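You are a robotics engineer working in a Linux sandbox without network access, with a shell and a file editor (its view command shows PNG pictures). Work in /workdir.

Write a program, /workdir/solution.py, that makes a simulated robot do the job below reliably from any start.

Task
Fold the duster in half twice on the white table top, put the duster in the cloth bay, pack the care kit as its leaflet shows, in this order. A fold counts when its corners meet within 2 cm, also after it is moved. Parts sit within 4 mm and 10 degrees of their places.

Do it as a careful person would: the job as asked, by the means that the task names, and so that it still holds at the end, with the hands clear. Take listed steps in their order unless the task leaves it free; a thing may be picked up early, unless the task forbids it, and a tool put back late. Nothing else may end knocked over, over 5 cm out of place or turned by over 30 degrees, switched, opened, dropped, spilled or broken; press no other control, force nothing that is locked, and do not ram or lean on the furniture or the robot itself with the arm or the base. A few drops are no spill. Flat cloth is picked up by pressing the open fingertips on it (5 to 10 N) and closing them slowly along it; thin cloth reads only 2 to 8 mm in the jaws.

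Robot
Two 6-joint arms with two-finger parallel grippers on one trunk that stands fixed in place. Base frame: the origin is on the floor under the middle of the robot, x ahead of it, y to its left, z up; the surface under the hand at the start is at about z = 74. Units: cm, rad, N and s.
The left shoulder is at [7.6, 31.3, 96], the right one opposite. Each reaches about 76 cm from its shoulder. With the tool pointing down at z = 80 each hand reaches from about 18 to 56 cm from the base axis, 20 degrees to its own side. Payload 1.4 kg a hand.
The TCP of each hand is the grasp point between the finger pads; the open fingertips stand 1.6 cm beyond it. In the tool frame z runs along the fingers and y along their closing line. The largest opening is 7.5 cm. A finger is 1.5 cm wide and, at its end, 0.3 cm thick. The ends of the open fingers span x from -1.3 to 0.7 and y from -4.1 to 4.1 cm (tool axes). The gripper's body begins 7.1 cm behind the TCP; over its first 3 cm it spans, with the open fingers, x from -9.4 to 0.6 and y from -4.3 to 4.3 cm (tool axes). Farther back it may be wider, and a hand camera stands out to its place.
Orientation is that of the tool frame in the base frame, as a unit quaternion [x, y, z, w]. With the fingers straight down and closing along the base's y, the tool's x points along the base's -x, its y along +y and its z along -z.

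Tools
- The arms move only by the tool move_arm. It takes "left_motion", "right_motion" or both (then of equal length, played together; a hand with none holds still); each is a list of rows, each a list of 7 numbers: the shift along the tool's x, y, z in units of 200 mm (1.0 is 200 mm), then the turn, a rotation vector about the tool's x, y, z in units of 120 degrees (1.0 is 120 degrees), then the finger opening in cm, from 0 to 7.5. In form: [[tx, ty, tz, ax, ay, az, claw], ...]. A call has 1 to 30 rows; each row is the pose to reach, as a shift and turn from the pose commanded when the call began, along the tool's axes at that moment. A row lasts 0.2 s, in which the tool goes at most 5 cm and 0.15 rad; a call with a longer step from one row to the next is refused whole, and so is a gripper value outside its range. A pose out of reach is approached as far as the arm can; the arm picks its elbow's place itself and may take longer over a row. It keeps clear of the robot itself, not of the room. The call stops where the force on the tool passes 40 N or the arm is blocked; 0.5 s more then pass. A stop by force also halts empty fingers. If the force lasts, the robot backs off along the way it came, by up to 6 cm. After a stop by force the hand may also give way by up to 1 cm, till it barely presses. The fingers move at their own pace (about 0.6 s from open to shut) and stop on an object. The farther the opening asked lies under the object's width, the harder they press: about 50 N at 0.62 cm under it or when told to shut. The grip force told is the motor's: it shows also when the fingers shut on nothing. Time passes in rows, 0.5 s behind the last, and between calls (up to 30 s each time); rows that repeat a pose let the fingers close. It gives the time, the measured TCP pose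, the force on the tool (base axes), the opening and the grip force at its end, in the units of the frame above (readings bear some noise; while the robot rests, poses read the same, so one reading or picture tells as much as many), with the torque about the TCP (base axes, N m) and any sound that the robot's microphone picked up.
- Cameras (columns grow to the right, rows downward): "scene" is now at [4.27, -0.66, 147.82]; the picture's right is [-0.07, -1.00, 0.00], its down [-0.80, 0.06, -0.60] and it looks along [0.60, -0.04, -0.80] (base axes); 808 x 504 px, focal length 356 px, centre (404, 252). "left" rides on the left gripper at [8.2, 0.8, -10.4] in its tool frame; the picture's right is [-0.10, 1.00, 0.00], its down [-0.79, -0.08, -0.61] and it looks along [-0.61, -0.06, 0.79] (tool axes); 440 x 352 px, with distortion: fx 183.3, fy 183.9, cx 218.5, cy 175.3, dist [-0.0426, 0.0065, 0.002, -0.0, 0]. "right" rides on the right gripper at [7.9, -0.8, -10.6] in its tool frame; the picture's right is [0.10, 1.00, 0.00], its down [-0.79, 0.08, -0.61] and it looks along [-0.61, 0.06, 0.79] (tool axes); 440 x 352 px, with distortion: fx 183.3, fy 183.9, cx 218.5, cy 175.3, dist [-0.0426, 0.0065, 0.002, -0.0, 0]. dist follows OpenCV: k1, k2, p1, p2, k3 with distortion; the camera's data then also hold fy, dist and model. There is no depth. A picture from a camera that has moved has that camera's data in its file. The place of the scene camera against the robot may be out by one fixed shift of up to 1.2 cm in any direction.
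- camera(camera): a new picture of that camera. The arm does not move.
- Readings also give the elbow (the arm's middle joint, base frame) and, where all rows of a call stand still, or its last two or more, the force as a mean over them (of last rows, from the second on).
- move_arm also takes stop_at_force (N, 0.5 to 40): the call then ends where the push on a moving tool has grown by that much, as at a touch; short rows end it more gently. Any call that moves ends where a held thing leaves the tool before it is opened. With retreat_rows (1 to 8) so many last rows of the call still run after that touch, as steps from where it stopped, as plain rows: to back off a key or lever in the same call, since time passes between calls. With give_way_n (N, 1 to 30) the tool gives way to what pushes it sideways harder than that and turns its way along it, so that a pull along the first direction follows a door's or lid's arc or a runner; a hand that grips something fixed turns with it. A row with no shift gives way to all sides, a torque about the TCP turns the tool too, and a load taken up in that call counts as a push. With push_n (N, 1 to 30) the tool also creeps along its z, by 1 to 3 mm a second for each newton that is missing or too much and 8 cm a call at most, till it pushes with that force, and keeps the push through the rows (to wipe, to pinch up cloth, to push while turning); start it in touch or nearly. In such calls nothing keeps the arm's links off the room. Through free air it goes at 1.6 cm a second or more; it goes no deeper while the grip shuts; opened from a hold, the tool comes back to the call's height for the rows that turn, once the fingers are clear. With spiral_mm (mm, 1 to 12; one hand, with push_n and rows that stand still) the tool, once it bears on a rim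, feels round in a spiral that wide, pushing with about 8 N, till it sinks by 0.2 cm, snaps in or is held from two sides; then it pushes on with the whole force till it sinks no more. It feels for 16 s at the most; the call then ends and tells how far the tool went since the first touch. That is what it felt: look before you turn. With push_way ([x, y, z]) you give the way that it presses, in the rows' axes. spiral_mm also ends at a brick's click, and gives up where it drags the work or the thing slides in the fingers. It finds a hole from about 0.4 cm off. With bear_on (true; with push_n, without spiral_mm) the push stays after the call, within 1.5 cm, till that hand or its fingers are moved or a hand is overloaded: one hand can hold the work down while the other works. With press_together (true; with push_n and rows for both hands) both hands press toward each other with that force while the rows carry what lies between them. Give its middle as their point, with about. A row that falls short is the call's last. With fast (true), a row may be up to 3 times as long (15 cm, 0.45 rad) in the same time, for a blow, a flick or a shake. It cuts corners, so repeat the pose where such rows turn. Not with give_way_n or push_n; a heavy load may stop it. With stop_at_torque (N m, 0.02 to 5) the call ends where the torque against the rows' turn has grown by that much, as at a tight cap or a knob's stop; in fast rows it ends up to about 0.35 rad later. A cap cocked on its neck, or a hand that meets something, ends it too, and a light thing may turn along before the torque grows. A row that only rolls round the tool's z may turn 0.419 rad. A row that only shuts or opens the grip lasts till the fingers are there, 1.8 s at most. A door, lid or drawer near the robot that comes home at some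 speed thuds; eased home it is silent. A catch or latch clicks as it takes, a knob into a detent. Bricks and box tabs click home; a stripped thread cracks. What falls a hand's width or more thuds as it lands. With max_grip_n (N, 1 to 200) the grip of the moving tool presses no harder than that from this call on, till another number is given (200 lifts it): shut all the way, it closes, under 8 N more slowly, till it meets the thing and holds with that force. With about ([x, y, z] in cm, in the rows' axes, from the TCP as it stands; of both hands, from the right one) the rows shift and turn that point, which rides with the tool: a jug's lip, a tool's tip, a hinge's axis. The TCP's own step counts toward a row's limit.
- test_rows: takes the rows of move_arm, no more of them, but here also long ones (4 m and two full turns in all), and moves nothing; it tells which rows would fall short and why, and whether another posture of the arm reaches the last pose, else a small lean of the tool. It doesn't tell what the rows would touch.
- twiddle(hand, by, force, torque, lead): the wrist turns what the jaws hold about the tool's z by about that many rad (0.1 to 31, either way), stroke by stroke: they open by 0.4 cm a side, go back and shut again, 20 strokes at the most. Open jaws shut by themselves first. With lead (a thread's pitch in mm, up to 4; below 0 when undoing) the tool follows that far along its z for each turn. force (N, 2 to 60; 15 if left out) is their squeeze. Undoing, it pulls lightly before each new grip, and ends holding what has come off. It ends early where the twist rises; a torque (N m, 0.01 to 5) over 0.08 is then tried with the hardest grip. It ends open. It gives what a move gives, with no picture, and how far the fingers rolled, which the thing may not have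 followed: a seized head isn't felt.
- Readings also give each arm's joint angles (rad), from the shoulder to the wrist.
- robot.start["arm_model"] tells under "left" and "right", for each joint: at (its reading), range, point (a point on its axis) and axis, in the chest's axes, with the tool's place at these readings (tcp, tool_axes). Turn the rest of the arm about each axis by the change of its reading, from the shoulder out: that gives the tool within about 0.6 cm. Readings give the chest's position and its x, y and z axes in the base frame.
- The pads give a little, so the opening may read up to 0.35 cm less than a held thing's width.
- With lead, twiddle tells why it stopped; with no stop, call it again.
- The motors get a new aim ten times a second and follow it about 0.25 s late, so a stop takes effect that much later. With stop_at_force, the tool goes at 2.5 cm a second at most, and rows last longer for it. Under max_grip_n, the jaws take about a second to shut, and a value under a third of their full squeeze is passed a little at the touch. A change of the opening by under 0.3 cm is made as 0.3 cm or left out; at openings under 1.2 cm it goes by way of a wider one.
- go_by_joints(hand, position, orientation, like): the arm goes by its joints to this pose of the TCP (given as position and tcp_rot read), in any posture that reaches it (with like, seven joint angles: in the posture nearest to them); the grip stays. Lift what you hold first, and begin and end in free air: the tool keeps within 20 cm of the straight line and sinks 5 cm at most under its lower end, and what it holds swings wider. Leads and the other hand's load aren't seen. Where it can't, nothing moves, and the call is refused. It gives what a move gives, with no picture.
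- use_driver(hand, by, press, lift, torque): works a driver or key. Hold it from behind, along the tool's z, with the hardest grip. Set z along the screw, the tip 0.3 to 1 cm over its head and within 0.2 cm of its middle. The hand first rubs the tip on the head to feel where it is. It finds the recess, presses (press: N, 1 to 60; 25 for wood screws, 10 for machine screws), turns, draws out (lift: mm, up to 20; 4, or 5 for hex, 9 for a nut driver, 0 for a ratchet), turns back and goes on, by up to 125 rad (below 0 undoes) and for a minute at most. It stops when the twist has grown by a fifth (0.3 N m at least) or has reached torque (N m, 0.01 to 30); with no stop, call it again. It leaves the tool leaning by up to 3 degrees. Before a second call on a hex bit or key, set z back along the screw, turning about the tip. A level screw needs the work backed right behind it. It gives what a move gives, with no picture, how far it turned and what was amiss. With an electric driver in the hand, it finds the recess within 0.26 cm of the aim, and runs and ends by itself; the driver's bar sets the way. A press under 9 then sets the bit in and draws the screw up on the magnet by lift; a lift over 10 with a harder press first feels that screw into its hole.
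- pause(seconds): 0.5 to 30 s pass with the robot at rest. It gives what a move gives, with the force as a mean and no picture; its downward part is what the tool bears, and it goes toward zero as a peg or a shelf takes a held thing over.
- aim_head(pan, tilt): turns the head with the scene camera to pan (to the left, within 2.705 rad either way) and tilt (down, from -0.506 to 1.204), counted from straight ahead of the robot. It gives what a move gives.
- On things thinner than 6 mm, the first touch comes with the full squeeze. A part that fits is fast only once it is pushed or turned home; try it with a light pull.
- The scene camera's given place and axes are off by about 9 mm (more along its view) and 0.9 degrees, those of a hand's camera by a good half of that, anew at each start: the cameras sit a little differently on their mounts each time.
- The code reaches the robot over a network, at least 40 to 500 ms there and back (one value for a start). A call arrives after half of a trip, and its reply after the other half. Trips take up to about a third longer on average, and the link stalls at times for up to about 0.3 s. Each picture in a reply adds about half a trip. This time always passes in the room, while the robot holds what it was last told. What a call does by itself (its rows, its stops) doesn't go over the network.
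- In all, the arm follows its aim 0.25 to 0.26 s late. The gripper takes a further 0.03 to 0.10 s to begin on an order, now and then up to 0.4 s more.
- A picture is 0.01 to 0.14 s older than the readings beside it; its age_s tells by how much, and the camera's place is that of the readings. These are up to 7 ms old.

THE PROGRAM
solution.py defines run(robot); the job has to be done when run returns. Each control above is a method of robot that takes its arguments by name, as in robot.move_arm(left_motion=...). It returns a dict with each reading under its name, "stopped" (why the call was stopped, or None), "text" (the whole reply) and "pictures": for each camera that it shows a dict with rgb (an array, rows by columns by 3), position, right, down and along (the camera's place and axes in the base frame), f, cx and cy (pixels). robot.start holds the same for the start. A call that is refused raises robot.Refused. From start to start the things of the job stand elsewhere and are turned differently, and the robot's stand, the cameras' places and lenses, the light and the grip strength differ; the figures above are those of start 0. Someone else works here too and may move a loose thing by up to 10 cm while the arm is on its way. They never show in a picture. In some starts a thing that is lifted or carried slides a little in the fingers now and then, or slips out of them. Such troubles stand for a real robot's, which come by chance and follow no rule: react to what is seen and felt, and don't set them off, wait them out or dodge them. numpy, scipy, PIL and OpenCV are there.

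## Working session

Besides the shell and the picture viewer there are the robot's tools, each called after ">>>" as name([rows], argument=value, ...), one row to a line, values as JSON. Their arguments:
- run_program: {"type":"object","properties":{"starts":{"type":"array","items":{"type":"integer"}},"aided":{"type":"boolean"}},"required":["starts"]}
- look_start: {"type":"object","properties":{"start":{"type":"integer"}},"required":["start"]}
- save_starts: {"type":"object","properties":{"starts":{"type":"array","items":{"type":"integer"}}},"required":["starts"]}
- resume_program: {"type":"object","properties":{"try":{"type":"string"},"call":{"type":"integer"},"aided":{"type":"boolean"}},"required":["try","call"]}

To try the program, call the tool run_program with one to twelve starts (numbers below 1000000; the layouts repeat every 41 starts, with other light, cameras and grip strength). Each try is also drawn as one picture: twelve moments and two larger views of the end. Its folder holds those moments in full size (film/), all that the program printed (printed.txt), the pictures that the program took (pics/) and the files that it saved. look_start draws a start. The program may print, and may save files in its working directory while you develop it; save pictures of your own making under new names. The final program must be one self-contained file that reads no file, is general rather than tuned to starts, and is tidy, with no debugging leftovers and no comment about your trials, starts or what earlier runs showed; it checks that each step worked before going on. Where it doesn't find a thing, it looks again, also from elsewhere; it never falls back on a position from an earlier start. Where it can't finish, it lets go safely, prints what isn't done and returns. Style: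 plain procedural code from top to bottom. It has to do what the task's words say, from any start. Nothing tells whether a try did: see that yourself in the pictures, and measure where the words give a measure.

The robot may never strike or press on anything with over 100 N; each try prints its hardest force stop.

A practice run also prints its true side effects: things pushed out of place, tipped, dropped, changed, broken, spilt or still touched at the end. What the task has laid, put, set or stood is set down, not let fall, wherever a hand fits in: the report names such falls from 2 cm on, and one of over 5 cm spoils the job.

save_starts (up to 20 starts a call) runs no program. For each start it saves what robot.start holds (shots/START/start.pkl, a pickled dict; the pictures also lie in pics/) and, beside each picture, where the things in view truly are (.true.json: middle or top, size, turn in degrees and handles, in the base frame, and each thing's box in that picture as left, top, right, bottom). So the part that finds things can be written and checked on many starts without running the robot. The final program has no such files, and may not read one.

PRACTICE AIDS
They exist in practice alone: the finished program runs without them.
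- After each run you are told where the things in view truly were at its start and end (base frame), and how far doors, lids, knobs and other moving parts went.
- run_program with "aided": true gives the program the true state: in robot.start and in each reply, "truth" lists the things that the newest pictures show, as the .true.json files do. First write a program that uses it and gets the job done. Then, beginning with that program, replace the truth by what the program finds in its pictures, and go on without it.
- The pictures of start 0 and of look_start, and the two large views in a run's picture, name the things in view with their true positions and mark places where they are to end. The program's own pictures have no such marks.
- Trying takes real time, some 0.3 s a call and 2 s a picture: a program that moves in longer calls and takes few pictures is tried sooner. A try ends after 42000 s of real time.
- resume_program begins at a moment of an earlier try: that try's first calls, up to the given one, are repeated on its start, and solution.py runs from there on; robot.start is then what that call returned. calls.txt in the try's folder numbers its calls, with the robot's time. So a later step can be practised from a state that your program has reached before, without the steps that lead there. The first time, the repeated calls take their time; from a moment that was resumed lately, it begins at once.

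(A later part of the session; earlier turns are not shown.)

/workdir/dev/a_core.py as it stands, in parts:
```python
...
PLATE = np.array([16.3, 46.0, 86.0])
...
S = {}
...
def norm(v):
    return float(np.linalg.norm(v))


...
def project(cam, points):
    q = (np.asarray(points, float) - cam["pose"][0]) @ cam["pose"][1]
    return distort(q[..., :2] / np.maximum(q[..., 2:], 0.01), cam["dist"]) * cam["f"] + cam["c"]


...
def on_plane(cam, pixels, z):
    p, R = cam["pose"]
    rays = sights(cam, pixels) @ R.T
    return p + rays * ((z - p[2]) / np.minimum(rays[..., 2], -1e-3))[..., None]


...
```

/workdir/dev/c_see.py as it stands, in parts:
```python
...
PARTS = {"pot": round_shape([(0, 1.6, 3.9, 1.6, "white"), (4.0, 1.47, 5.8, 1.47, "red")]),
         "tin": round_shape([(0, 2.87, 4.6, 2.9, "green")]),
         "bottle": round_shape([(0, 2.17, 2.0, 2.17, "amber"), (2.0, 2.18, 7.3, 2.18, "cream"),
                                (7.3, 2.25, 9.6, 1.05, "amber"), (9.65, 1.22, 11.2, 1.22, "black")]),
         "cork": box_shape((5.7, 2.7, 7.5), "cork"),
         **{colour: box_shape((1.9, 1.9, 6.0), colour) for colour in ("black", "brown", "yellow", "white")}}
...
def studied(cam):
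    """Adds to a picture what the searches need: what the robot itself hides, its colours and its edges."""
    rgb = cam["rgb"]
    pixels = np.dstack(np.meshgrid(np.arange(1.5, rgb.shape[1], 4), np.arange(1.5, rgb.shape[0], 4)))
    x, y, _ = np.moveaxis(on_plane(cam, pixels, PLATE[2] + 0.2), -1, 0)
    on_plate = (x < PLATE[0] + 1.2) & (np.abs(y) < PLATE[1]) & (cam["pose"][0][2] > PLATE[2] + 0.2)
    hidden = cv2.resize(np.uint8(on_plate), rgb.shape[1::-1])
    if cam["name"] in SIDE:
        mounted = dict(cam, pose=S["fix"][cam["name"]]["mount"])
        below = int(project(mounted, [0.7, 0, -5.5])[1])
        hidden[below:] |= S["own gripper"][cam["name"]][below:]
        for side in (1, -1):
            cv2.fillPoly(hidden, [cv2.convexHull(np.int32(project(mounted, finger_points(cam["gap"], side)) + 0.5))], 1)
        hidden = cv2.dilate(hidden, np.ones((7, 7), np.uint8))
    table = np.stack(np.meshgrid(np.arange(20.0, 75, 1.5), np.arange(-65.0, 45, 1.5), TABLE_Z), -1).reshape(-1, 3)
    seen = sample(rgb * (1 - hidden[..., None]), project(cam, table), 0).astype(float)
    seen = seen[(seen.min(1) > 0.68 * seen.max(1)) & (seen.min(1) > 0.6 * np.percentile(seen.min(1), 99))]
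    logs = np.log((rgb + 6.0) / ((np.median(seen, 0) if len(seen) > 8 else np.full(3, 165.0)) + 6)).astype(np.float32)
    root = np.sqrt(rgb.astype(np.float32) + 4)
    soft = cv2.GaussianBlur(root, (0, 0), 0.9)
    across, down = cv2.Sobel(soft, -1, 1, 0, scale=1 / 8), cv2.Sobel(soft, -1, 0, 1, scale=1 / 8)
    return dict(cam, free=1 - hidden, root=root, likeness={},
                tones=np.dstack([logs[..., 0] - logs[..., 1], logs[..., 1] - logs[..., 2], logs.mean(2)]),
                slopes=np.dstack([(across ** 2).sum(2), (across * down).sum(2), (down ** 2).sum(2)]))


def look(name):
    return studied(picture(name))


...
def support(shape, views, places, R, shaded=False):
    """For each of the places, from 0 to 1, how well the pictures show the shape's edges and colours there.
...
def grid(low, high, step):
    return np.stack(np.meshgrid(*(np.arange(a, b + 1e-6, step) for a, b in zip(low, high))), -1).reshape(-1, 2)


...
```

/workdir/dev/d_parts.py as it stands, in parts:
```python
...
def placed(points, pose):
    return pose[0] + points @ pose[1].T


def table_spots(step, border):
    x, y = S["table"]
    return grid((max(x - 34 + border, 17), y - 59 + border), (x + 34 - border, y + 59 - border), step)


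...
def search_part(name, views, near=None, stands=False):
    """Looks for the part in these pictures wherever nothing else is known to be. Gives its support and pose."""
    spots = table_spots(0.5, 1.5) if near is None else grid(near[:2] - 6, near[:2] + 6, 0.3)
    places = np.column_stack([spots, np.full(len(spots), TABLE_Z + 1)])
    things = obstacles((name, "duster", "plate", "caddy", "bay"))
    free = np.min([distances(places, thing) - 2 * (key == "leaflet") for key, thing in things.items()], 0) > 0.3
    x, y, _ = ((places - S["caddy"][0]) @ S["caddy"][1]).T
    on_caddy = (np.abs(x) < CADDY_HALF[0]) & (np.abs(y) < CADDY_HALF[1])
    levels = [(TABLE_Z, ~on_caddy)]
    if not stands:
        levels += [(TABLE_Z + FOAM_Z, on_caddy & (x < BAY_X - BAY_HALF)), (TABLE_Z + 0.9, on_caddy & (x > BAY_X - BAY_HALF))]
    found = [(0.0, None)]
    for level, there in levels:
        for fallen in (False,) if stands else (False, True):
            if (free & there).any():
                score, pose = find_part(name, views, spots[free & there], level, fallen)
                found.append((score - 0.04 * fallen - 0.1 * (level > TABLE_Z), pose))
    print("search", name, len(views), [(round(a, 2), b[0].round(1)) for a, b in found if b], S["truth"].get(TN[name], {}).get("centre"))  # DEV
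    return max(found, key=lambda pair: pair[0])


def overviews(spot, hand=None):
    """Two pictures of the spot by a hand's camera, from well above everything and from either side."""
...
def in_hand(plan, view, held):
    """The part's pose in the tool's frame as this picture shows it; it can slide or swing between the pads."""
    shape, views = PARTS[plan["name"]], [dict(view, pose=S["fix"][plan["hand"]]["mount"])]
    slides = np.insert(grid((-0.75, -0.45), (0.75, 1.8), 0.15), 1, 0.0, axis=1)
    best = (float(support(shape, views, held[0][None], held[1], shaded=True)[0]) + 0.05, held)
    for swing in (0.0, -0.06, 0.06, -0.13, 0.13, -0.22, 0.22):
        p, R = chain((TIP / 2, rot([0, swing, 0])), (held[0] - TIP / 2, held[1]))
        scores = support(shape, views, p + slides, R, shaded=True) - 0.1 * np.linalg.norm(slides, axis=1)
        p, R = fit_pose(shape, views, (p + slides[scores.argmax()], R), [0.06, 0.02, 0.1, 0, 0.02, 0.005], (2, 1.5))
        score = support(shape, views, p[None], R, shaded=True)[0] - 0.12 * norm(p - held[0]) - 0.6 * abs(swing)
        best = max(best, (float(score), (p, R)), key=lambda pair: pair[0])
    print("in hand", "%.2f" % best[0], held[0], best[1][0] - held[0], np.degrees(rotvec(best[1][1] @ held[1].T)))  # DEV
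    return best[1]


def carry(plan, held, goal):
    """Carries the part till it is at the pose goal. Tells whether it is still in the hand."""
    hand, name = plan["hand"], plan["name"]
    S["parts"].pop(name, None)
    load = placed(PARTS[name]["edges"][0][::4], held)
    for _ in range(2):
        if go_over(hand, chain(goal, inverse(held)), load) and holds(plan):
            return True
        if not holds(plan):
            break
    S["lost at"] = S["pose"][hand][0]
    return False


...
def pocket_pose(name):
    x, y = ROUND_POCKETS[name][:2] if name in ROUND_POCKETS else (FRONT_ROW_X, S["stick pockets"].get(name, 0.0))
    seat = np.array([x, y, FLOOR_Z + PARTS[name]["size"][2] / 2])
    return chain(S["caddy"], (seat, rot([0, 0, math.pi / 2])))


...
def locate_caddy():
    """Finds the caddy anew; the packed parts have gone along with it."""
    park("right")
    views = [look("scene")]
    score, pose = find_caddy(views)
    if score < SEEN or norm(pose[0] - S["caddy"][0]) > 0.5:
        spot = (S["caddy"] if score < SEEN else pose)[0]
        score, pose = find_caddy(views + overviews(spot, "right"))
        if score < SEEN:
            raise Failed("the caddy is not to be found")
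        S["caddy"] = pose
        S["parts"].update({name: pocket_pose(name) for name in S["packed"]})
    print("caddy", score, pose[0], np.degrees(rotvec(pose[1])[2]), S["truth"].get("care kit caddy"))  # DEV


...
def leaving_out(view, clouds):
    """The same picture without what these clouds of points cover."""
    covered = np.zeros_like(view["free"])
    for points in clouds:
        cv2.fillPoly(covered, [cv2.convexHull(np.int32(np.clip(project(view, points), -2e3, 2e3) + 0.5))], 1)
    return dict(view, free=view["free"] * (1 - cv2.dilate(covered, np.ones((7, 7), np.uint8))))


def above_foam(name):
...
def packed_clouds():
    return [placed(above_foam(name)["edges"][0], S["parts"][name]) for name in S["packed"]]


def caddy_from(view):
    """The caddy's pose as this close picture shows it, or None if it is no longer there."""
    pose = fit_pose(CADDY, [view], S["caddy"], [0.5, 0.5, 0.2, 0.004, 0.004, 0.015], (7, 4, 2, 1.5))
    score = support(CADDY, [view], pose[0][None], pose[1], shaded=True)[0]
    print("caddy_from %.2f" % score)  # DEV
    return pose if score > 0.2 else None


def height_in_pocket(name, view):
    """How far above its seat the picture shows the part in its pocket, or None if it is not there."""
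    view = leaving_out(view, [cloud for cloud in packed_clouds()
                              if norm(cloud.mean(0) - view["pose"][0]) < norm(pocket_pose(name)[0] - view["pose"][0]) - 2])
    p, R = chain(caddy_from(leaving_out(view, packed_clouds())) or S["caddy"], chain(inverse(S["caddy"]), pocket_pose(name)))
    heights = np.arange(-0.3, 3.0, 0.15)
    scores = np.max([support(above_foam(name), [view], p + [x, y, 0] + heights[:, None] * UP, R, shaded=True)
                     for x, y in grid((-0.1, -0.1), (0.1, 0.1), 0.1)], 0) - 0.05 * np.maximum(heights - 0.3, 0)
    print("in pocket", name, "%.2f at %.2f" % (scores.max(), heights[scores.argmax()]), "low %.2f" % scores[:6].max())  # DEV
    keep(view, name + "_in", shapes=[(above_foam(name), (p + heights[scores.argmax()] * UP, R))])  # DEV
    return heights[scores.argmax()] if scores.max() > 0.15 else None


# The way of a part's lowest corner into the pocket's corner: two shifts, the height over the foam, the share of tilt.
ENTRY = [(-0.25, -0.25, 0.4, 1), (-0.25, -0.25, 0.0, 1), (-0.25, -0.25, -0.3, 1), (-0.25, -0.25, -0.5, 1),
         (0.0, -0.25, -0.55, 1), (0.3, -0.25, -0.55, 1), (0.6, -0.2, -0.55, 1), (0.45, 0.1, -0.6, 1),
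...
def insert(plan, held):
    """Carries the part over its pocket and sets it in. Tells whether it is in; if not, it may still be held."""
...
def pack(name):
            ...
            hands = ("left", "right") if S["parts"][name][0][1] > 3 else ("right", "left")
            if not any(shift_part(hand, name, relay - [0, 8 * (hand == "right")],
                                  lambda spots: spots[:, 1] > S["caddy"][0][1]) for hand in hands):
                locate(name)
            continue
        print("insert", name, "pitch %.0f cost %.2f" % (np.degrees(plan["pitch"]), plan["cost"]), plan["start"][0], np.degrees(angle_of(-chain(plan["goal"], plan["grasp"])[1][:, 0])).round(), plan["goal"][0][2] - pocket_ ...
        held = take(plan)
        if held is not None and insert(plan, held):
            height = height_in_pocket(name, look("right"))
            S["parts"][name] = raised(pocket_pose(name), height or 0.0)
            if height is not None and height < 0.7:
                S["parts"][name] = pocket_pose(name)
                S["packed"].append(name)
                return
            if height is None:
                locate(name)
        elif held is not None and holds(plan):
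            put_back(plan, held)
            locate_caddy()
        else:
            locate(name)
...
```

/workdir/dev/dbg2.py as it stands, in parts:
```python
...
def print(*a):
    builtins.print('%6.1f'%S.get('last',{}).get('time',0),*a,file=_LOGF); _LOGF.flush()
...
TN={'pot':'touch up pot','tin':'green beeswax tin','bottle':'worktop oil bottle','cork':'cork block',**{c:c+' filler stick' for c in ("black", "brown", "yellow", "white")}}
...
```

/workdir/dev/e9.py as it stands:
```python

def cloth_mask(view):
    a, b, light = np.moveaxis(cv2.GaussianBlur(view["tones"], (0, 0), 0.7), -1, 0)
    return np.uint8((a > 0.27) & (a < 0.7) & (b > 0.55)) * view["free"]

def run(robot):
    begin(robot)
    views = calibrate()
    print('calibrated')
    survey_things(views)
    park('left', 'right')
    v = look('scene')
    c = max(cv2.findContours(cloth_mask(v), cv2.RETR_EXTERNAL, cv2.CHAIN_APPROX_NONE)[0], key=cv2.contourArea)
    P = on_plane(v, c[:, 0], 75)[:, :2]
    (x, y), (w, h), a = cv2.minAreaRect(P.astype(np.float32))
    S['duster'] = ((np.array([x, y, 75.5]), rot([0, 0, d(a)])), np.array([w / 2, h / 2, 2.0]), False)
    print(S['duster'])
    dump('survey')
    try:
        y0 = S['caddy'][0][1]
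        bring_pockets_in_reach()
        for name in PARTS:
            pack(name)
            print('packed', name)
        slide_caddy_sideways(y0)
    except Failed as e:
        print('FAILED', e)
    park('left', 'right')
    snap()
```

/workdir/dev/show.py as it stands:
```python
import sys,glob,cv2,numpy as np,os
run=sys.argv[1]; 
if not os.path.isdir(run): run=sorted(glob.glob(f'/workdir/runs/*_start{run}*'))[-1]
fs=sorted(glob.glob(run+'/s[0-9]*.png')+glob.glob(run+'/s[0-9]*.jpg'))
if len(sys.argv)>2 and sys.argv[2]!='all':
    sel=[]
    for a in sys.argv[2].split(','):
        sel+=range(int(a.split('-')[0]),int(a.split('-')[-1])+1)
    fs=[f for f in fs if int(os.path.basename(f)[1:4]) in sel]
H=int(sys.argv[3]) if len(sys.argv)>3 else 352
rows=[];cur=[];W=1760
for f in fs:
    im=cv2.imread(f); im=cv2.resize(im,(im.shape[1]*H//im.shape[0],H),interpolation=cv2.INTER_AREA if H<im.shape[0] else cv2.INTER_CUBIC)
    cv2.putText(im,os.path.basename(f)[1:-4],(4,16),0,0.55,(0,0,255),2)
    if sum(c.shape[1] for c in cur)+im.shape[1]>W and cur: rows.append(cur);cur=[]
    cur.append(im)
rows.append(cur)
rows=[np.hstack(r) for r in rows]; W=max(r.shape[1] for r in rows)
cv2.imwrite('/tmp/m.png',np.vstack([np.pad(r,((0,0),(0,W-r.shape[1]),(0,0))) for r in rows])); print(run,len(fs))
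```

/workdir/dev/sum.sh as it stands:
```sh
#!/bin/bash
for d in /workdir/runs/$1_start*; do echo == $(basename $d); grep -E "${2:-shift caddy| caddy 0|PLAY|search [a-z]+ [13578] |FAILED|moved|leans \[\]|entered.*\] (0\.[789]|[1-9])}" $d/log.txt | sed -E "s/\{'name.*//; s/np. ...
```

```bash
cd /workdir; grep -E "in pocket|search black [2-9]|entered|home|caddy 0|insert|FAILED|shift" runs/024_start25/log.txt | sed -E "s/\{'name.*//; s/np.float64//g; s/array//g" | cut -c1-230 | tail -22; python3 dev/show.py runs/024_start25 $(ls runs/024_start25 | grep -E "_in.png|scene" | cut -c2-4 | sed 's/^0*//' | paste -sd,) 352
```

```text
 275.1 home -0.09 right p [ 28.68 -37.36  80.66] aim [ 28.59 -37.23  80.4 ] F [0.8, -0.2, 2.0] T [-0.02, -0.11, -0.04] gap 4.11 58.3 None
 278.5 in pocket bottle 0.66 at -0.15 low 0.66
 278.5 shift left cork pitch 0 cost 0.47 [47.08 37.77 77.75] [27.44 -1.25 77.75]
 306.3 insert cork pitch -15 cost 1.06 [27.49 -1.38 77.75] -91.0 0.0
 341.4 entered [1 1] -0.04 right p [ 22.52 -44.17  81.33] aim [ 22.49 -44.03  81.51] F [0.6, -0.8, -1.1] T [-0.01, 0.02, -0.04] gap 2.63 59.0 None
 343.0 home 0.11 right p [ 22.54 -44.16  80.43] aim [ 22.49 -44.03  80.01] F [-0.4, 0.5, 3.6] T [0.03, 0.02, 0.03] gap 2.63 58.7 None
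 345.6 in pocket cork 0.74 at 0.00 low 0.74
 345.6 insert black pitch 20 cost 0.94 [39.38 13.82 77.  ] -91.0 0.0
 382.8 entered [1 1] 0.01 right p [ 22.41 -53.05  81.05] aim [ 22.3  -52.97  81.05] F [0.2, 0.2, 2.5] T [-0.05, 0.04, -0.1] gap 1.82 59.0 None
 384.5 home 0.57 right p [ 22.37 -52.99  80.56] aim [ 22.3  -52.97  79.55] F [0.6, 3.4, 7.8] T [-0.12, 0.04, -0.16] gap 1.82 59.2 None
 387.1 in pocket black 0.00 at -0.30 low 0.00
 398.9 search black 3 [(0.33, ([ 16.6, -36.7,  77. ])), (0.5, ([ 16.4, -37.8,  74.9])), (0.03, ([ 25.3, -45.7,  80.1])), (0.02, ([ 20.2, -44.2,  78. ]))] [20.8, -53.3, 77.4]
 412.4 search black 3 [(0.33, ([ 16.6, -36.8,  77. ])), (0.53, ([ 16.3, -38.7,  74.9])), (0.03, ([ 25.4, -45.6,  80.1])), (0.0, ([ 20.2, -45.3,  78. ]))] [20.8, -53.3, 77.4]
 425.2 search black 3 [(0.28, ([ 16.6, -36. ,  77. ])), (0.44, ([ 16.4, -35.8,  74.9])), (0.01, ([ 25.4, -45.5,  80.1])), (0.01, ([ 22.3, -37.9,  78. ]))] [20.8, -53.3, 77.4]
 438.0 search black 3 [(0.29, ([ 16.6, -35.8,  77. ])), (0.51, ([ 16.4, -35.6,  74.9])), (0.02, ([ 25.4, -45.6,  80.1])), (0.02, ([ 20.2, -45.3,  78. ]))] [20.8, -53.3, 77.4]
 450.4 search black 3 [(0.28, ([ 16.8, -36. ,  77. ])), (0.52, ([ 16.4, -35.7,  74.9])), (0.03, ([ 25.4, -45.6,  80.1])), (0.05, ([ 20.2, -44.4,  78. ]))] [20.8, -53.3, 77.4]
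 463.4 search black 3 [(0.34, ([ 16.6, -36.5,  77. ])), (0.48, ([ 16.4, -38.8,  75. ])), (0.02, ([ 25.4, -45.8,  80.1])), (0.03, ([ 20.2, -44.4,  78. ]))] [20.8, -53.3, 77.4]
 476.2 search black 3 [(0.33, ([ 16.6, -36.5,  77. ])), (0.5, ([ 16.3, -36.1,  75. ])), (0.03, ([ 25.3, -45.7,  80.1])), (0.04, ([ 20.2, -44.5,  78. ]))] [20.8, -53.3, 77.4]
 489.5 search black 3 [(0.29, ([ 16.5, -37. ,  77. ])), (0.49, ([ 16.3, -38.6,  75. ])), (0.02, ([ 25.3, -45.6,  80.1])), (0.04, ([ 20.2, -45.4,  78. ]))] [20.8, -53.3, 77.4]
 502.7 search black 3 [(0.31, ([ 16.6, -36.7,  77. ])), (0.52, ([ 16.2, -37.6,  75. ])), (0.02, ([ 25.3, -45.4,  80.1])), (0.02, ([ 20.2, -45.2,  78. ]))] [20.8, -53.3, 77.4]
 515.8 search black 3 [(0.33, ([ 16.6, -36.8,  77. ])), (0.5, ([ 16.4, -37.6,  75. ])), (0.03, ([ 25.4, -45.6,  80.1])), (0.02, ([ 20.2, -44.3,  78. ]))] [20.8, -53.3, 77.4]
 515.8 FAILED the part 'black' is not in its pocket
runs/024_start25 6
```

View /tmp/m.png

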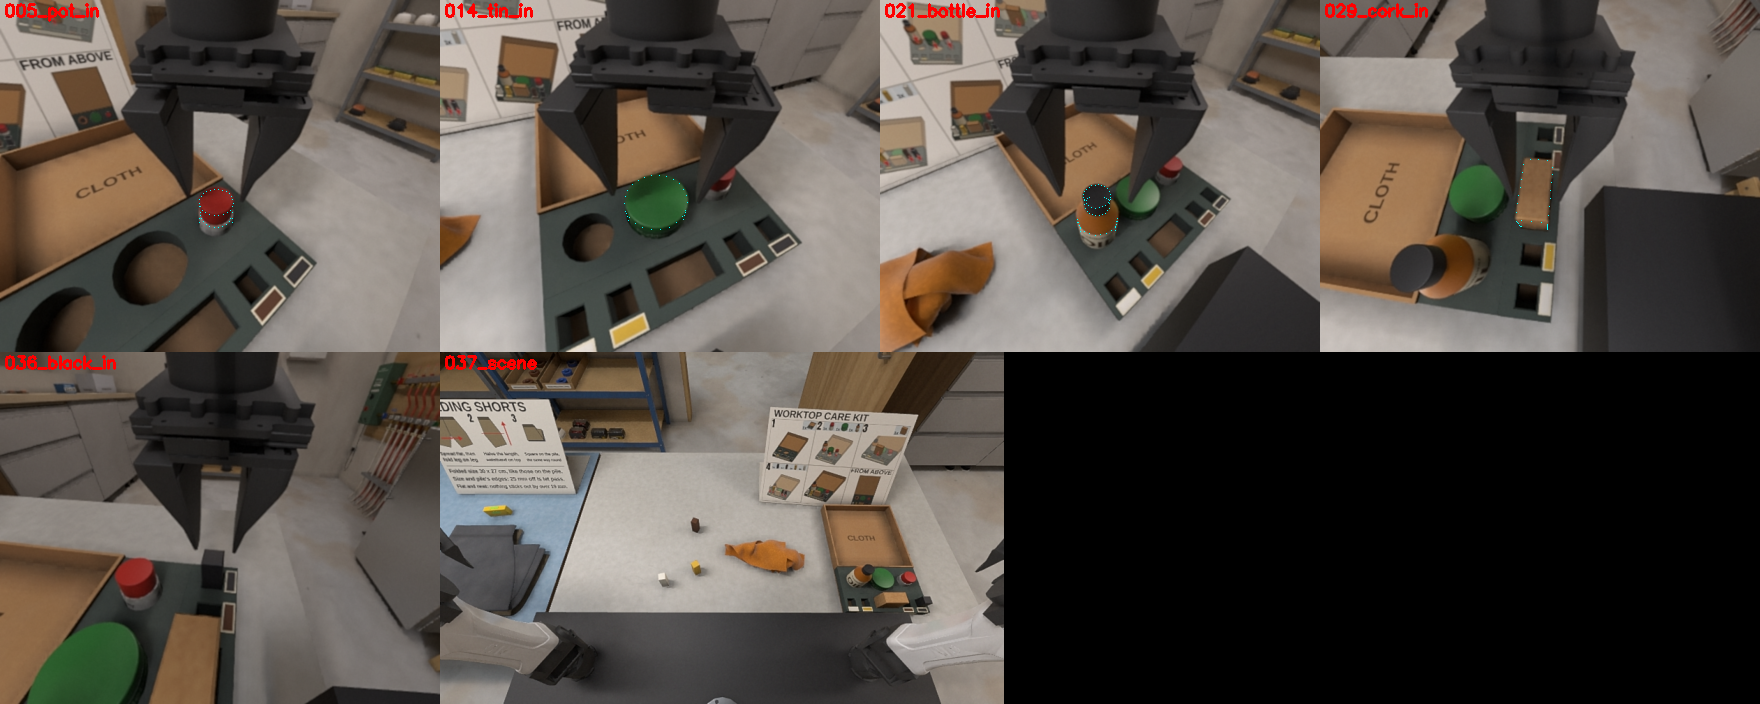

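```bash
cd /workdir/dev; python3 - <<'E'
import re
p='c_see.py'; s=open(p).read()
s=s.replace('''    x, y, _ = np.moveaxis(on_plane(cam, pixels, PLATE[2] + 0.2), -1, 0)
    on_plate = (x < PLATE[0] + 1.2) & (np.abs(y) < PLATE[1]) & (cam["pose"][0][2] > PLATE[2] + 0.2)
    hidden = cv2.resize(np.uint8(on_plate), rgb.shape[1::-1])
''','''    on_plate = np.zeros(pixels.shape[:2], bool)
    for level in PLATE[2] + np.array([0.2, -4.0, -8.0]):
        x, y, _ = np.moveaxis(on_plane(cam, pixels, level), -1, 0)
        on_plate |= (x < PLATE[0] + 1.2) & (np.abs(y) < PLATE[1]) & (cam["pose"][0][2] > level)
    hidden = cv2.resize(np.uint8(on_plate), rgb.shape[1::-1])
''')
open(p,'w').write(s)
p='d_parts.py'; s=open(p).read()
s=s.replace("grid(near[:2] - 6, near[:2] + 6, 0.3)","grid(near[:2] - 6, near[:2] + 6, 0.5)")
s=s.replace('''    spots = table_spots(0.5, 1.5) if near is None else grid(near[:2] - 6, near[:2] + 6, 0.5)
''','''    spots = table_spots(0.5, 1.5)
    if near is not None:
        spots = spots[np.linalg.norm(spots - near[:2], axis=1) < 6]
''')
s=s.replace('''    shape, views = PARTS[plan["name"]], [dict(view, pose=S["fix"][plan["hand"]]["mount"])]
    slides = np.insert(grid((-0.75, -0.45), (0.75, 1.8), 0.15), 1, 0.0, axis=1)
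    best = (float(support(shape, views, held[0][None], held[1], shaded=True)[0]) + 0.05, held)
''','''    shape, down = PARTS[plan["name"]], -view["tool"][1][2] * [1, 0, 1]
    views = [dict(unhidden(view, placed(held[0], view["tool"])), pose=S["fix"][plan["hand"]]["mount"])]
    slides = np.array([down * slide + [x, 0, 0] for x, slide in grid((-0.15, 0.0), (0.15, 1.8), 0.15)])
    best = (float(support(shape, views, held[0][None], held[1], shaded=True)[0]) + 0.08, held)
''')
s=s.replace('''    for points in clouds:
        cv2.fillPoly(covered, [cv2.convexHull(np.int32(np.clip(project(view, points), -2e3, 2e3) + 0.5))], 1)
''','''    for points in clouds:
        ahead = points[(points - view["pose"][0]) @ view["pose"][1][:, 2] > 1.0]
        if len(ahead):
            cv2.fillPoly(covered, [cv2.convexHull(np.int32(project(view, ahead) + 0.5))], 1)
''')
s=s.replace('''def caddy_from(view):''','''def unhidden(view, point):
    """The same picture without the packed parts that stand nearer to the camera than this point."""
    eye = view["pose"][0][:2]
    return leaving_out(view, [cloud for cloud in packed_clouds() if norm(cloud.mean(0)[:2] - eye) < norm(point[:2] - eye) - 1])


def caddy_from(view):''')
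s=s.replace('''    view = leaving_out(view, [cloud for cloud in packed_clouds()
                              if norm(cloud.mean(0) - view["pose"][0]) < norm(pocket_pose(name)[0] - view["pose"][0]) - 2])
''','''    view = unhidden(view, pocket_pose(name)[0])
''')
s=s.replace("ENTRY = [(-0.25, -0.25, 0.4, 1), (-0.25, -0.25, 0.0, 1),","ENTRY = [(-0.25, -0.25, 0.7, 1), (-0.25, -0.25, 0.3, 1), (-0.25, -0.25, 0.0, 1),")
s=s.replace('''    hand, name = plan["hand"], plan["name"]
    for _ in range(4):
        view = look(hand)
        held = in_hand(plan, view, held)
''','''    hand, name = plan["hand"], plan["name"]
    held = in_hand(plan, look(hand), held)
    for _ in range(4):
        view = look(hand)
''')
s=s.replace('''            height = height_in_pocket(name, look("right"))
''','''            height = height_in_pocket(name, look("right"))
            if height is None:
                heights = [height_in_pocket(name, view) for view in overviews(pocket_pose(name)[0], "right")]
                height = min((height for height in heights if height is not None), default=None)
''')
s=s.replace('''    print("search", name, len(views), [(round(a, 2), b[0].round(1)) for a, b in found if b], S["truth"].get(TN[name], {}).get("centre"))  # DEV''','''    print("search", name, len(views), *["%.2f %s" % (a, b[0].round(1)) for a, b in found if b and a > 0.2], S["truth"].get(TN[name], {}).get("centre"))  # DEV''')
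s=s.replace('''S["truth"].get("care kit caddy"))  # DEV''','''S["truth"].get("care kit caddy", {}).get("centre"))  # DEV''')
open(p,'w').write(s)
E
grep -n "entry_way(plan" -A3 d_parts.py | head; cat a_core.py b_cal.py c_see.py d_parts.py dbg2.py e9.py > ../solution.py; python3 -c "import ast;ast.parse(open('../solution.py').read())"
```

```text
537:        way = [chain(pose, inverse(held)) for pose in entry_way(plan["name"], goal, lean)[::3]]
538-        room = min(clearance(placed(hand_points(plan["width"]), pose), things) for pose in way)
539-        if room > 0.2 and min(margin(hand, *pose) for pose in way) > 0.02 and accepted(hand, way[:4]):
540-            ranked.append((-min(room, 1.0), len(ranked), lean))
```

>>> run_program(starts=[3,6,25,7,27,17,19], aided=true)

```text
start 3: the program ran to its end; ended at 513 s after 560 calls; force stops 0; side effects: none; picture: runs/025_start3/film.png
truly, at the start (base frame, cm): duster middle [41.4, -12.6, 76.3], its own corners [[35.3, -12.5, 74.1], [38.0, -22.5, 74.1], [36.0, -12.8, 78.3], [43.4, -1.0, 74.1]], 23% lying open; white table top top [51.0, -12.0, 74.0], turned -90.0 degrees; cloth bay top [44.5, -44.5, 74.4], turned -90.0 degrees; worktop oil bottle middle [43.5, 22.1, 79.6], turned 58.0 degrees; green beeswax tin middle [58.4, 14.6, 76.3], turned -46.0 degrees; touch up pot middle [21.3, 33.6, 76.9], turned 46.0 degrees; cork block middle [27.5, 25.6, 77.7], turned -114.0 degrees; brown filler stick middle [71.5, 26.5, 77.0], turned 82.0 degrees; white filler stick middle [46.7, 13.8, 77.0], turned -99.0 degrees; black filler stick middle [62.8, 26.2, 77.0], turned 148.0 degrees; yellow filler stick middle [29.0, 3.0, 77.0], turned -102.0 degrees; folded shorts middle [36.0, 68.8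, 76.4], turned -89.0 degrees; folded shorts middle [35.4, 67.9, 74.8], turned -91.0 degrees; care kit caddy middle [38.1, -44.5, 75.7], turned -90.0 degrees
truly, at the end (base frame, cm): duster middle [41.4, -12.6, 76.3], its own corners [[35.3, -12.5, 74.1], [38.0, -22.5, 74.1], [36.0, -12.8, 78.3], [43.4, -1.0, 74.1]], 23% lying open; white table top top [51.0, -12.0, 74.0], turned -90.0 degrees; cloth bay top [44.5, -44.5, 74.4], turned -90.0 degrees; worktop oil bottle middle [29.4, -37.6, 80.0], turned -77.0 degrees; green beeswax tin middle [29.5, -44.4, 76.7], turned 165.0 degrees; touch up pot middle [29.6, -51.3, 77.3], turned -104.0 degrees; cork block middle [23.2, -44.5, 78.1], turned 90.0 degrees; brown filler stick middle [23.2, -49.9, 77.4], turned -90.0 degrees; white filler stick middle [23.3, -35.3, 77.4], turned -90.0 degrees; black filler stick middle [23.2, -53.6, 77.4], turned 0.0 degrees; yellow filler stick middle [23.3, -39.0, 77.4], turned 90.0 degrees; care kit caddy middle [38.2, -44.5, 75.7], turned -90.0 degrees; folded shorts middle [36.0, 68.8, 76.4], turned -89.0 degrees; folded shorts middle [35.4, 67.9, 74.8], turned -91.0 degrees

start 6: the program ran to its end; ended at 546 s after 534 calls; force stops 0; side effects: none; picture: runs/025_start6/film.png
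truly, at the start (base frame, cm): duster middle [36.2, -2.5, 76.1], its own corners [[32.0, -5.7, 74.1], [41.3, -10.2, 74.1], [33.0, -6.4, 75.9], [27.2, 6.9, 74.1]], 21% lying open; white table top top [51.0, -2.0, 74.0], turned -90.0 degrees; cloth bay top [44.5, -34.5, 74.4], turned -90.0 degrees; worktop oil bottle middle [48.4, 45.8, 79.6], turned 71.0 degrees; green beeswax tin middle [41.7, 27.5, 76.3], turned -25.0 degrees; touch up pot middle [54.2, 21.0, 76.9], turned -137.0 degrees; cork block middle [34.0, 44.9, 77.7], turned 142.0 degrees; brown filler stick middle [37.4, 35.9, 77.0], turned 140.0 degrees; white filler stick middle [55.0, 37.2, 77.0], turned -130.0 degrees; black filler stick middle [25.4, 14.3, 77.0], turned 154.0 degrees; yellow filler stick middle [33.2, 14.3, 77.0], turned 72.0 degrees; care kit caddy middle [38.1, -34.5, 75.7], turned -90.0 degrees
truly, at the end (base frame, cm): duster middle [36.0, -2.7, 76.0], its own corners [[32.0, -5.7, 74.1], [41.3, -10.2, 74.1], [32.6, -7.2, 75.4], [27.2, 6.9, 74.1]], 21% lying open; white table top top [51.0, -2.0, 74.0], turned -90.0 degrees; cloth bay top [44.5, -34.5, 74.4], turned -90.0 degrees; worktop oil bottle middle [29.5, -27.7, 80.0], turned -76.0 degrees; green beeswax tin middle [29.6, -34.4, 76.7], turned -129.0 degrees; touch up pot middle [29.4, -41.3, 77.3], turned 118.0 degrees; cork block middle [23.3, -34.6, 78.1], turned -90.0 degrees; brown filler stick middle [23.3, -39.9, 77.4], turned -90.0 degrees; white filler stick middle [23.3, -25.4, 77.4], turned 179.0 degrees; black filler stick middle [23.3, -43.7, 77.4], turned 0.0 degrees; yellow filler stick middle [23.3, -29.1, 77.4], turned 90.0 degrees; care kit caddy middle [38.2, -34.5, 75.7], turned -90.0 degrees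; folded shorts middle [36.0, 78.8, 76.4], turned -89.0 degrees; folded shorts middle [35.4, 77.9, 74.8], turned -91.0 degrees

start 25: the program ran to its end; ended at 559 s after 552 calls; force stops 0; side effects: none; picture: runs/025_start25/film.png
truly, at the start (base frame, cm): duster middle [35.2, -14.2, 76.1], its own corners [[30.4, -15.0, 74.1], [36.5, -25.5, 74.1], [29.6, -18.3, 77.8], [36.3, -0.8, 74.1]], 21% lying open; white table top top [46.0, -12.0, 74.0], turned -90.0 degrees; cloth bay top [39.5, -44.5, 74.4], turned -90.0 degrees; worktop oil bottle middle [52.8, 19.7, 79.6], turned -173.0 degrees; green beeswax tin middle [26.4, 39.3, 76.3], turned -120.0 degrees; touch up pot middle [45.2, 0.2, 76.9], turned -157.0 degrees; cork block middle [45.6, 37.6, 77.7], turned 16.0 degrees; brown filler stick middle [45.3, 8.6, 77.0], turned -23.0 degrees; white filler stick middle [27.2, 16.6, 77.0], turned 10.0 degrees; black filler stick middle [37.8, 13.7, 77.0], turned 49.0 degrees; yellow filler stick middle [30.9, 7.6, 77.0], turned -148.0 degrees; care kit caddy middle [33.1, -44.5, 75.7], turned -90.0 degrees; folded shorts middle [31.0, 68.8, 76.4], turned -89.0 degrees; folded shorts middle [30.4, 67.9, 74.8], turned -91.0 degrees; care kit leaflet middle [63.9, -34.5, 87.3], turned -96.0 degrees; level middle [51.5, 75.0, 75.8], turned -84.0 degrees
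truly, at the end (base frame, cm): duster middle [35.2, -14.2, 76.1], its own corners [[30.4, -15.0, 74.1], [36.5, -25.5, 74.1], [29.6, -18.3, 77.7], [36.3, -0.8, 74.1]], 21% lying open; white table top top [46.0, -12.0, 74.0], turned -90.0 degrees; cloth bay top [42.2, -44.5, 74.4], turned -91.0 degrees; worktop oil bottle middle [27.2, -37.5, 80.0], turned 52.0 degrees; green beeswax tin middle [27.3, -44.4, 76.7], turned 75.0 degrees; touch up pot middle [27.2, -51.2, 77.3], turned 113.0 degrees; cork block middle [21.0, -44.2, 78.1], turned -90.0 degrees; brown filler stick middle [20.9, -49.7, 77.4], turned 180.0 degrees; white filler stick middle [21.2, -35.0, 77.4], turned -91.0 degrees; black filler stick middle [20.9, -53.4, 77.4], turned -91.0 degrees; yellow filler stick middle [21.1, -38.7, 77.4], turned 89.0 degrees; care kit caddy middle [35.9, -44.4, 75.7], turned -91.0 degrees; folded shorts middle [31.0, 68.8, 76.4], turned -89.0 degrees; folded shorts middle [30.4, 67.9, 74.8], turned -91.0 degrees

start 7: the program ran to its end; ended at 325 s after 323 calls; force stops 0; side effects: none; picture: runs/025_start7/film.png
truly, at the start (base frame, cm): duster middle [38.2, -7.2, 76.0], its own corners [[35.4, -12.6, 74.1], [43.7, -16.1, 74.1], [33.9, -11.5, 77.5], [33.6, 4.1, 74.1]], 21% lying open; white table top top [46.0, -7.0, 74.0], turned -90.0 degrees; cloth bay top [39.5, -39.5, 74.4], turned -90.0 degrees; worktop oil bottle middle [22.2, 23.3, 79.6], turned 63.0 degrees; green beeswax tin middle [23.9, 35.4, 76.3], turned 66.0 degrees; touch up pot middle [40.4, 30.3, 76.9], turned -177.0 degrees; cork block middle [49.1, 24.3, 77.7], turned 154.0 degrees; brown filler stick middle [41.5, 24.4, 77.0], turned 149.0 degrees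; white filler stick middle [53.2, 8.3, 77.0], turned -5.0 degrees; black filler stick middle [36.1, 15.5, 77.0], turned 90.0 degrees; yellow filler stick middle [22.9, 12.4, 77.0], turned -117.0 degrees; care kit caddy middle [33.1, -39.5, 75.7], turned -90.0 degrees; care kit leaflet middle [66.0, -35.8, 87.3], turned -98.0 degrees
truly, at the end (base frame, cm): duster middle [38.2, -7.2, 76.0], its own corners [[35.4, -12.6, 74.1], [43.7, -16.1, 74.1], [33.9, -11.5, 77.5], [33.6, 4.1, 74.1]], 21% lying open; white table top top [46.0, -7.0, 74.0], turned -90.0 degrees; cloth bay top [42.8, -47.5, 74.4], turned -93.0 degrees; worktop oil bottle middle [22.2, 23.3, 79.6], turned 63.0 degrees; green beeswax tin middle [23.9, 35.4, 76.3], turned 66.0 degrees; touch up pot middle [36.0, 30.5, 75.6], turned -94.0 degrees; cork block middle [49.1, 24.3, 77.7], turned 154.0 degrees; brown filler stick middle [41.5, 24.4, 77.0], turned 149.0 degrees; white filler stick middle [53.2, 8.3, 77.0], turned -5.0 degrees; black filler stick middle [36.1, 15.5, 77.0], turned 90.0 degrees; yellow filler stick middle [22.9, 12.4, 77.0], turned -117.0 degrees; care kit caddy middle [36.4, -47.1, 75.7], turned -93.0 degrees; folded shorts middle [31.0, 73.8, 76.4], turned -89.0 degrees; folded shorts middle [30.4, 72.9, 74.8], turned -91.0 degrees

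start 27: the program ran to its end; ended at 227 s after 210 calls; force stops 0; side effects: none; picture: runs/025_start27/film.png
truly, at the start (base frame, cm): duster middle [54.5, 1.3, 76.3], its own corners [[49.1, 1.2, 74.2], [53.0, -9.9, 74.2], [48.7, -0.9, 78.9], [57.4, 14.3, 74.1]], 21% lying open; cloth bay top [54.5, -34.5, 74.4], turned -90.0 degrees; worktop oil bottle middle [33.4, 36.7, 79.6], turned 6.0 degrees; green beeswax tin middle [75.8, 16.6, 76.3], turned 53.0 degrees; touch up pot middle [41.9, 45.9, 76.9], turned 140.0 degrees; cork block middle [46.6, 16.9, 77.7], turned 144.0 degrees; brown filler stick middle [50.7, 47.1, 77.0], turned -57.0 degrees; white filler stick middle [60.2, 21.7, 77.0], turned -4.0 degrees; black filler stick middle [54.6, 24.5, 77.0], turned -82.0 degrees; yellow filler stick middle [71.2, 33.4, 77.0], turned -77.0 degrees; care kit caddy middle [48.1, -34.5, 75.7], turned -90.0 degrees
truly, at the end (base frame, cm): duster middle [54.5, 1.3, 76.3], its own corners [[49.1, 1.2, 74.2], [53.0, -9.9, 74.2], [48.7, -0.9, 78.9], [57.4, 14.3, 74.1]], 21% lying open; cloth bay top [54.5, -34.5, 74.4], turned -90.0 degrees; worktop oil bottle middle [33.4, 36.7, 79.6], turned 6.0 degrees; green beeswax tin middle [75.8, 16.6, 76.3], turned 53.0 degrees; touch up pot middle [39.4, -41.2, 77.3], turned 6.0 degrees; cork block middle [46.6, 16.9, 77.7], turned 144.0 degrees; brown filler stick middle [50.7, 47.1, 77.0], turned -57.0 degrees; white filler stick middle [60.2, 21.7, 77.0], turned -4.0 degrees; black filler stick middle [54.6, 24.5, 77.0], turned -82.0 degrees; yellow filler stick middle [71.2, 33.4, 77.0], turned -77.0 degrees; care kit caddy middle [48.2, -34.5, 75.7], turned -90.0 degrees

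start 17: the program ran to its end; ended at 524 s after 445 calls; force stops 0; side effects: none; picture: runs/025_start17/film.png
truly, at the start (base frame, cm): duster middle [43.4, 9.2, 76.2], its own corners [[39.3, 7.1, 74.1], [45.1, -2.2, 74.1], [39.2, 3.6, 77.7], [44.3, 22.1, 74.4]], 21% lying open; white table top top [61.0, 3.0, 74.0], turned -90.0 degrees; cloth bay top [54.5, -29.5, 74.4], turned -90.0 degrees; worktop oil bottle middle [69.7, 15.0, 79.6], turned 161.0 degrees; green beeswax tin middle [58.2, 37.2, 76.3], turned -173.0 degrees; touch up pot middle [43.2, 54.0, 76.9], turned -123.0 degrees; cork block middle [35.6, 25.1, 77.7], turned -32.0 degrees; brown filler stick middle [56.8, 15.1, 77.0], turned -97.0 degrees; white filler stick middle [49.6, 35.0, 77.0], turned 3.0 degrees; black filler stick middle [35.5, 35.7, 77.0], turned -104.0 degrees; yellow filler stick middle [45.0, 34.7, 77.0], turned 88.0 degrees; care kit caddy middle [48.1, -29.5, 75.7], turned -90.0 degrees
truly, at the end (base frame, cm): duster middle [43.0, 8.9, 75.9], its own corners [[39.3, 6.8, 74.1], [45.1, -2.3, 74.1], [38.7, 3.1, 76.2], [44.4, 22.1, 74.3]], 21% lying open; white table top top [61.0, 3.0, 74.0], turned -90.0 degrees; cloth bay top [54.5, -29.5, 74.4], turned -90.0 degrees; worktop oil bottle middle [39.6, -22.6, 80.0], turned 161.0 degrees; green beeswax tin middle [39.5, -29.5, 76.7], turned 81.0 degrees; touch up pot middle [39.6, -36.2, 77.3], turned 102.0 degrees; cork block middle [33.2, -29.4, 78.1], turned -90.0 degrees; brown filler stick middle [33.2, -34.9, 77.4], turned 89.0 degrees; white filler stick middle [33.3, -20.4, 77.4], turned 0.0 degrees; black filler stick middle [33.2, -38.6, 77.4], turned -180.0 degrees; yellow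 filler stick middle [33.3, -24.0, 77.4], turned 90.0 degrees; care kit caddy middle [48.2, -29.5, 75.7], turned -90.0 degrees

start 19: the program ran to its end; ended at 319 s after 355 calls; force stops 0; side effects: none; picture: runs/025_start19/film.png
truly, at the start (base frame, cm): duster middle [38.8, -13.2, 76.4], its own corners [[33.3, -15.1, 74.1], [42.2, -20.6, 74.1], [32.4, -17.3, 76.2], [33.2, -2.7, 74.1]], 21% lying open; white table top top [51.0, -12.0, 74.0], turned -90.0 degrees; cloth bay top [44.5, -44.5, 74.4], turned -90.0 degrees; worktop oil bottle middle [29.2, 7.9, 79.6], turned 62.0 degrees; green beeswax tin middle [35.1, 36.2, 76.3], turned -107.0 degrees; touch up pot middle [64.1, 17.1, 76.9], turned 35.0 degrees; cork block middle [43.6, 33.5, 77.7], turned 102.0 degrees; brown filler stick middle [60.0, 7.6, 77.0], turned -118.0 degrees; white filler stick middle [46.5, 17.9, 77.0], turned 102.0 degrees; black filler stick middle [39.0, 10.3, 77.0], turned -2.0 degrees; yellow filler stick middle [20.8, 27.5, 77.0], turned -172.0 degrees; care kit caddy middle [38.1, -44.5, 75.7], turned -90.0 degrees; folded shorts middle [36.0, 68.8, 76.4], turned -89.0 degrees; folded shorts middle [35.4, 67.9, 74.8], turned -91.0 degrees
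truly, at the end (base frame, cm): duster middle [38.8, -13.2, 76.4], its own corners [[33.3, -15.1, 74.1], [42.2, -20.6, 74.1], [32.4, -17.3, 76.2], [33.2, -2.7, 74.1]], 21% lying open; white table top top [51.0, -12.0, 74.0], turned -90.0 degrees; cloth bay top [44.5, -44.5, 74.4], turned -90.0 degrees; worktop oil bottle middle [29.2, 7.9, 79.6], turned 62.0 degrees; green beeswax tin middle [48.9, 5.8, 76.3], turned -151.0 degrees; touch up pot middle [29.6, -51.2, 77.3], turned -100.0 degrees; cork block middle [43.6, 33.5, 77.7], turned 102.0 degrees; brown filler stick middle [60.0, 7.6, 77.0], turned -118.0 degrees; white filler stick middle [46.5, 17.9, 77.0], turned 102.0 degrees; black filler stick middle [39.0, 10.3, 77.0], turned -2.0 degrees; yellow filler stick middle [20.8, 27.5, 77.0], turned -172.0 degrees; care kit caddy middle [38.1, -44.5, 75.7], turned -90.0 degrees; folded shorts middle [36.0, 68.8, 76.4], turned -89.0 degrees; folded shorts middle [35.4, 67.9, 74.8], turned -91.0 degrees
```

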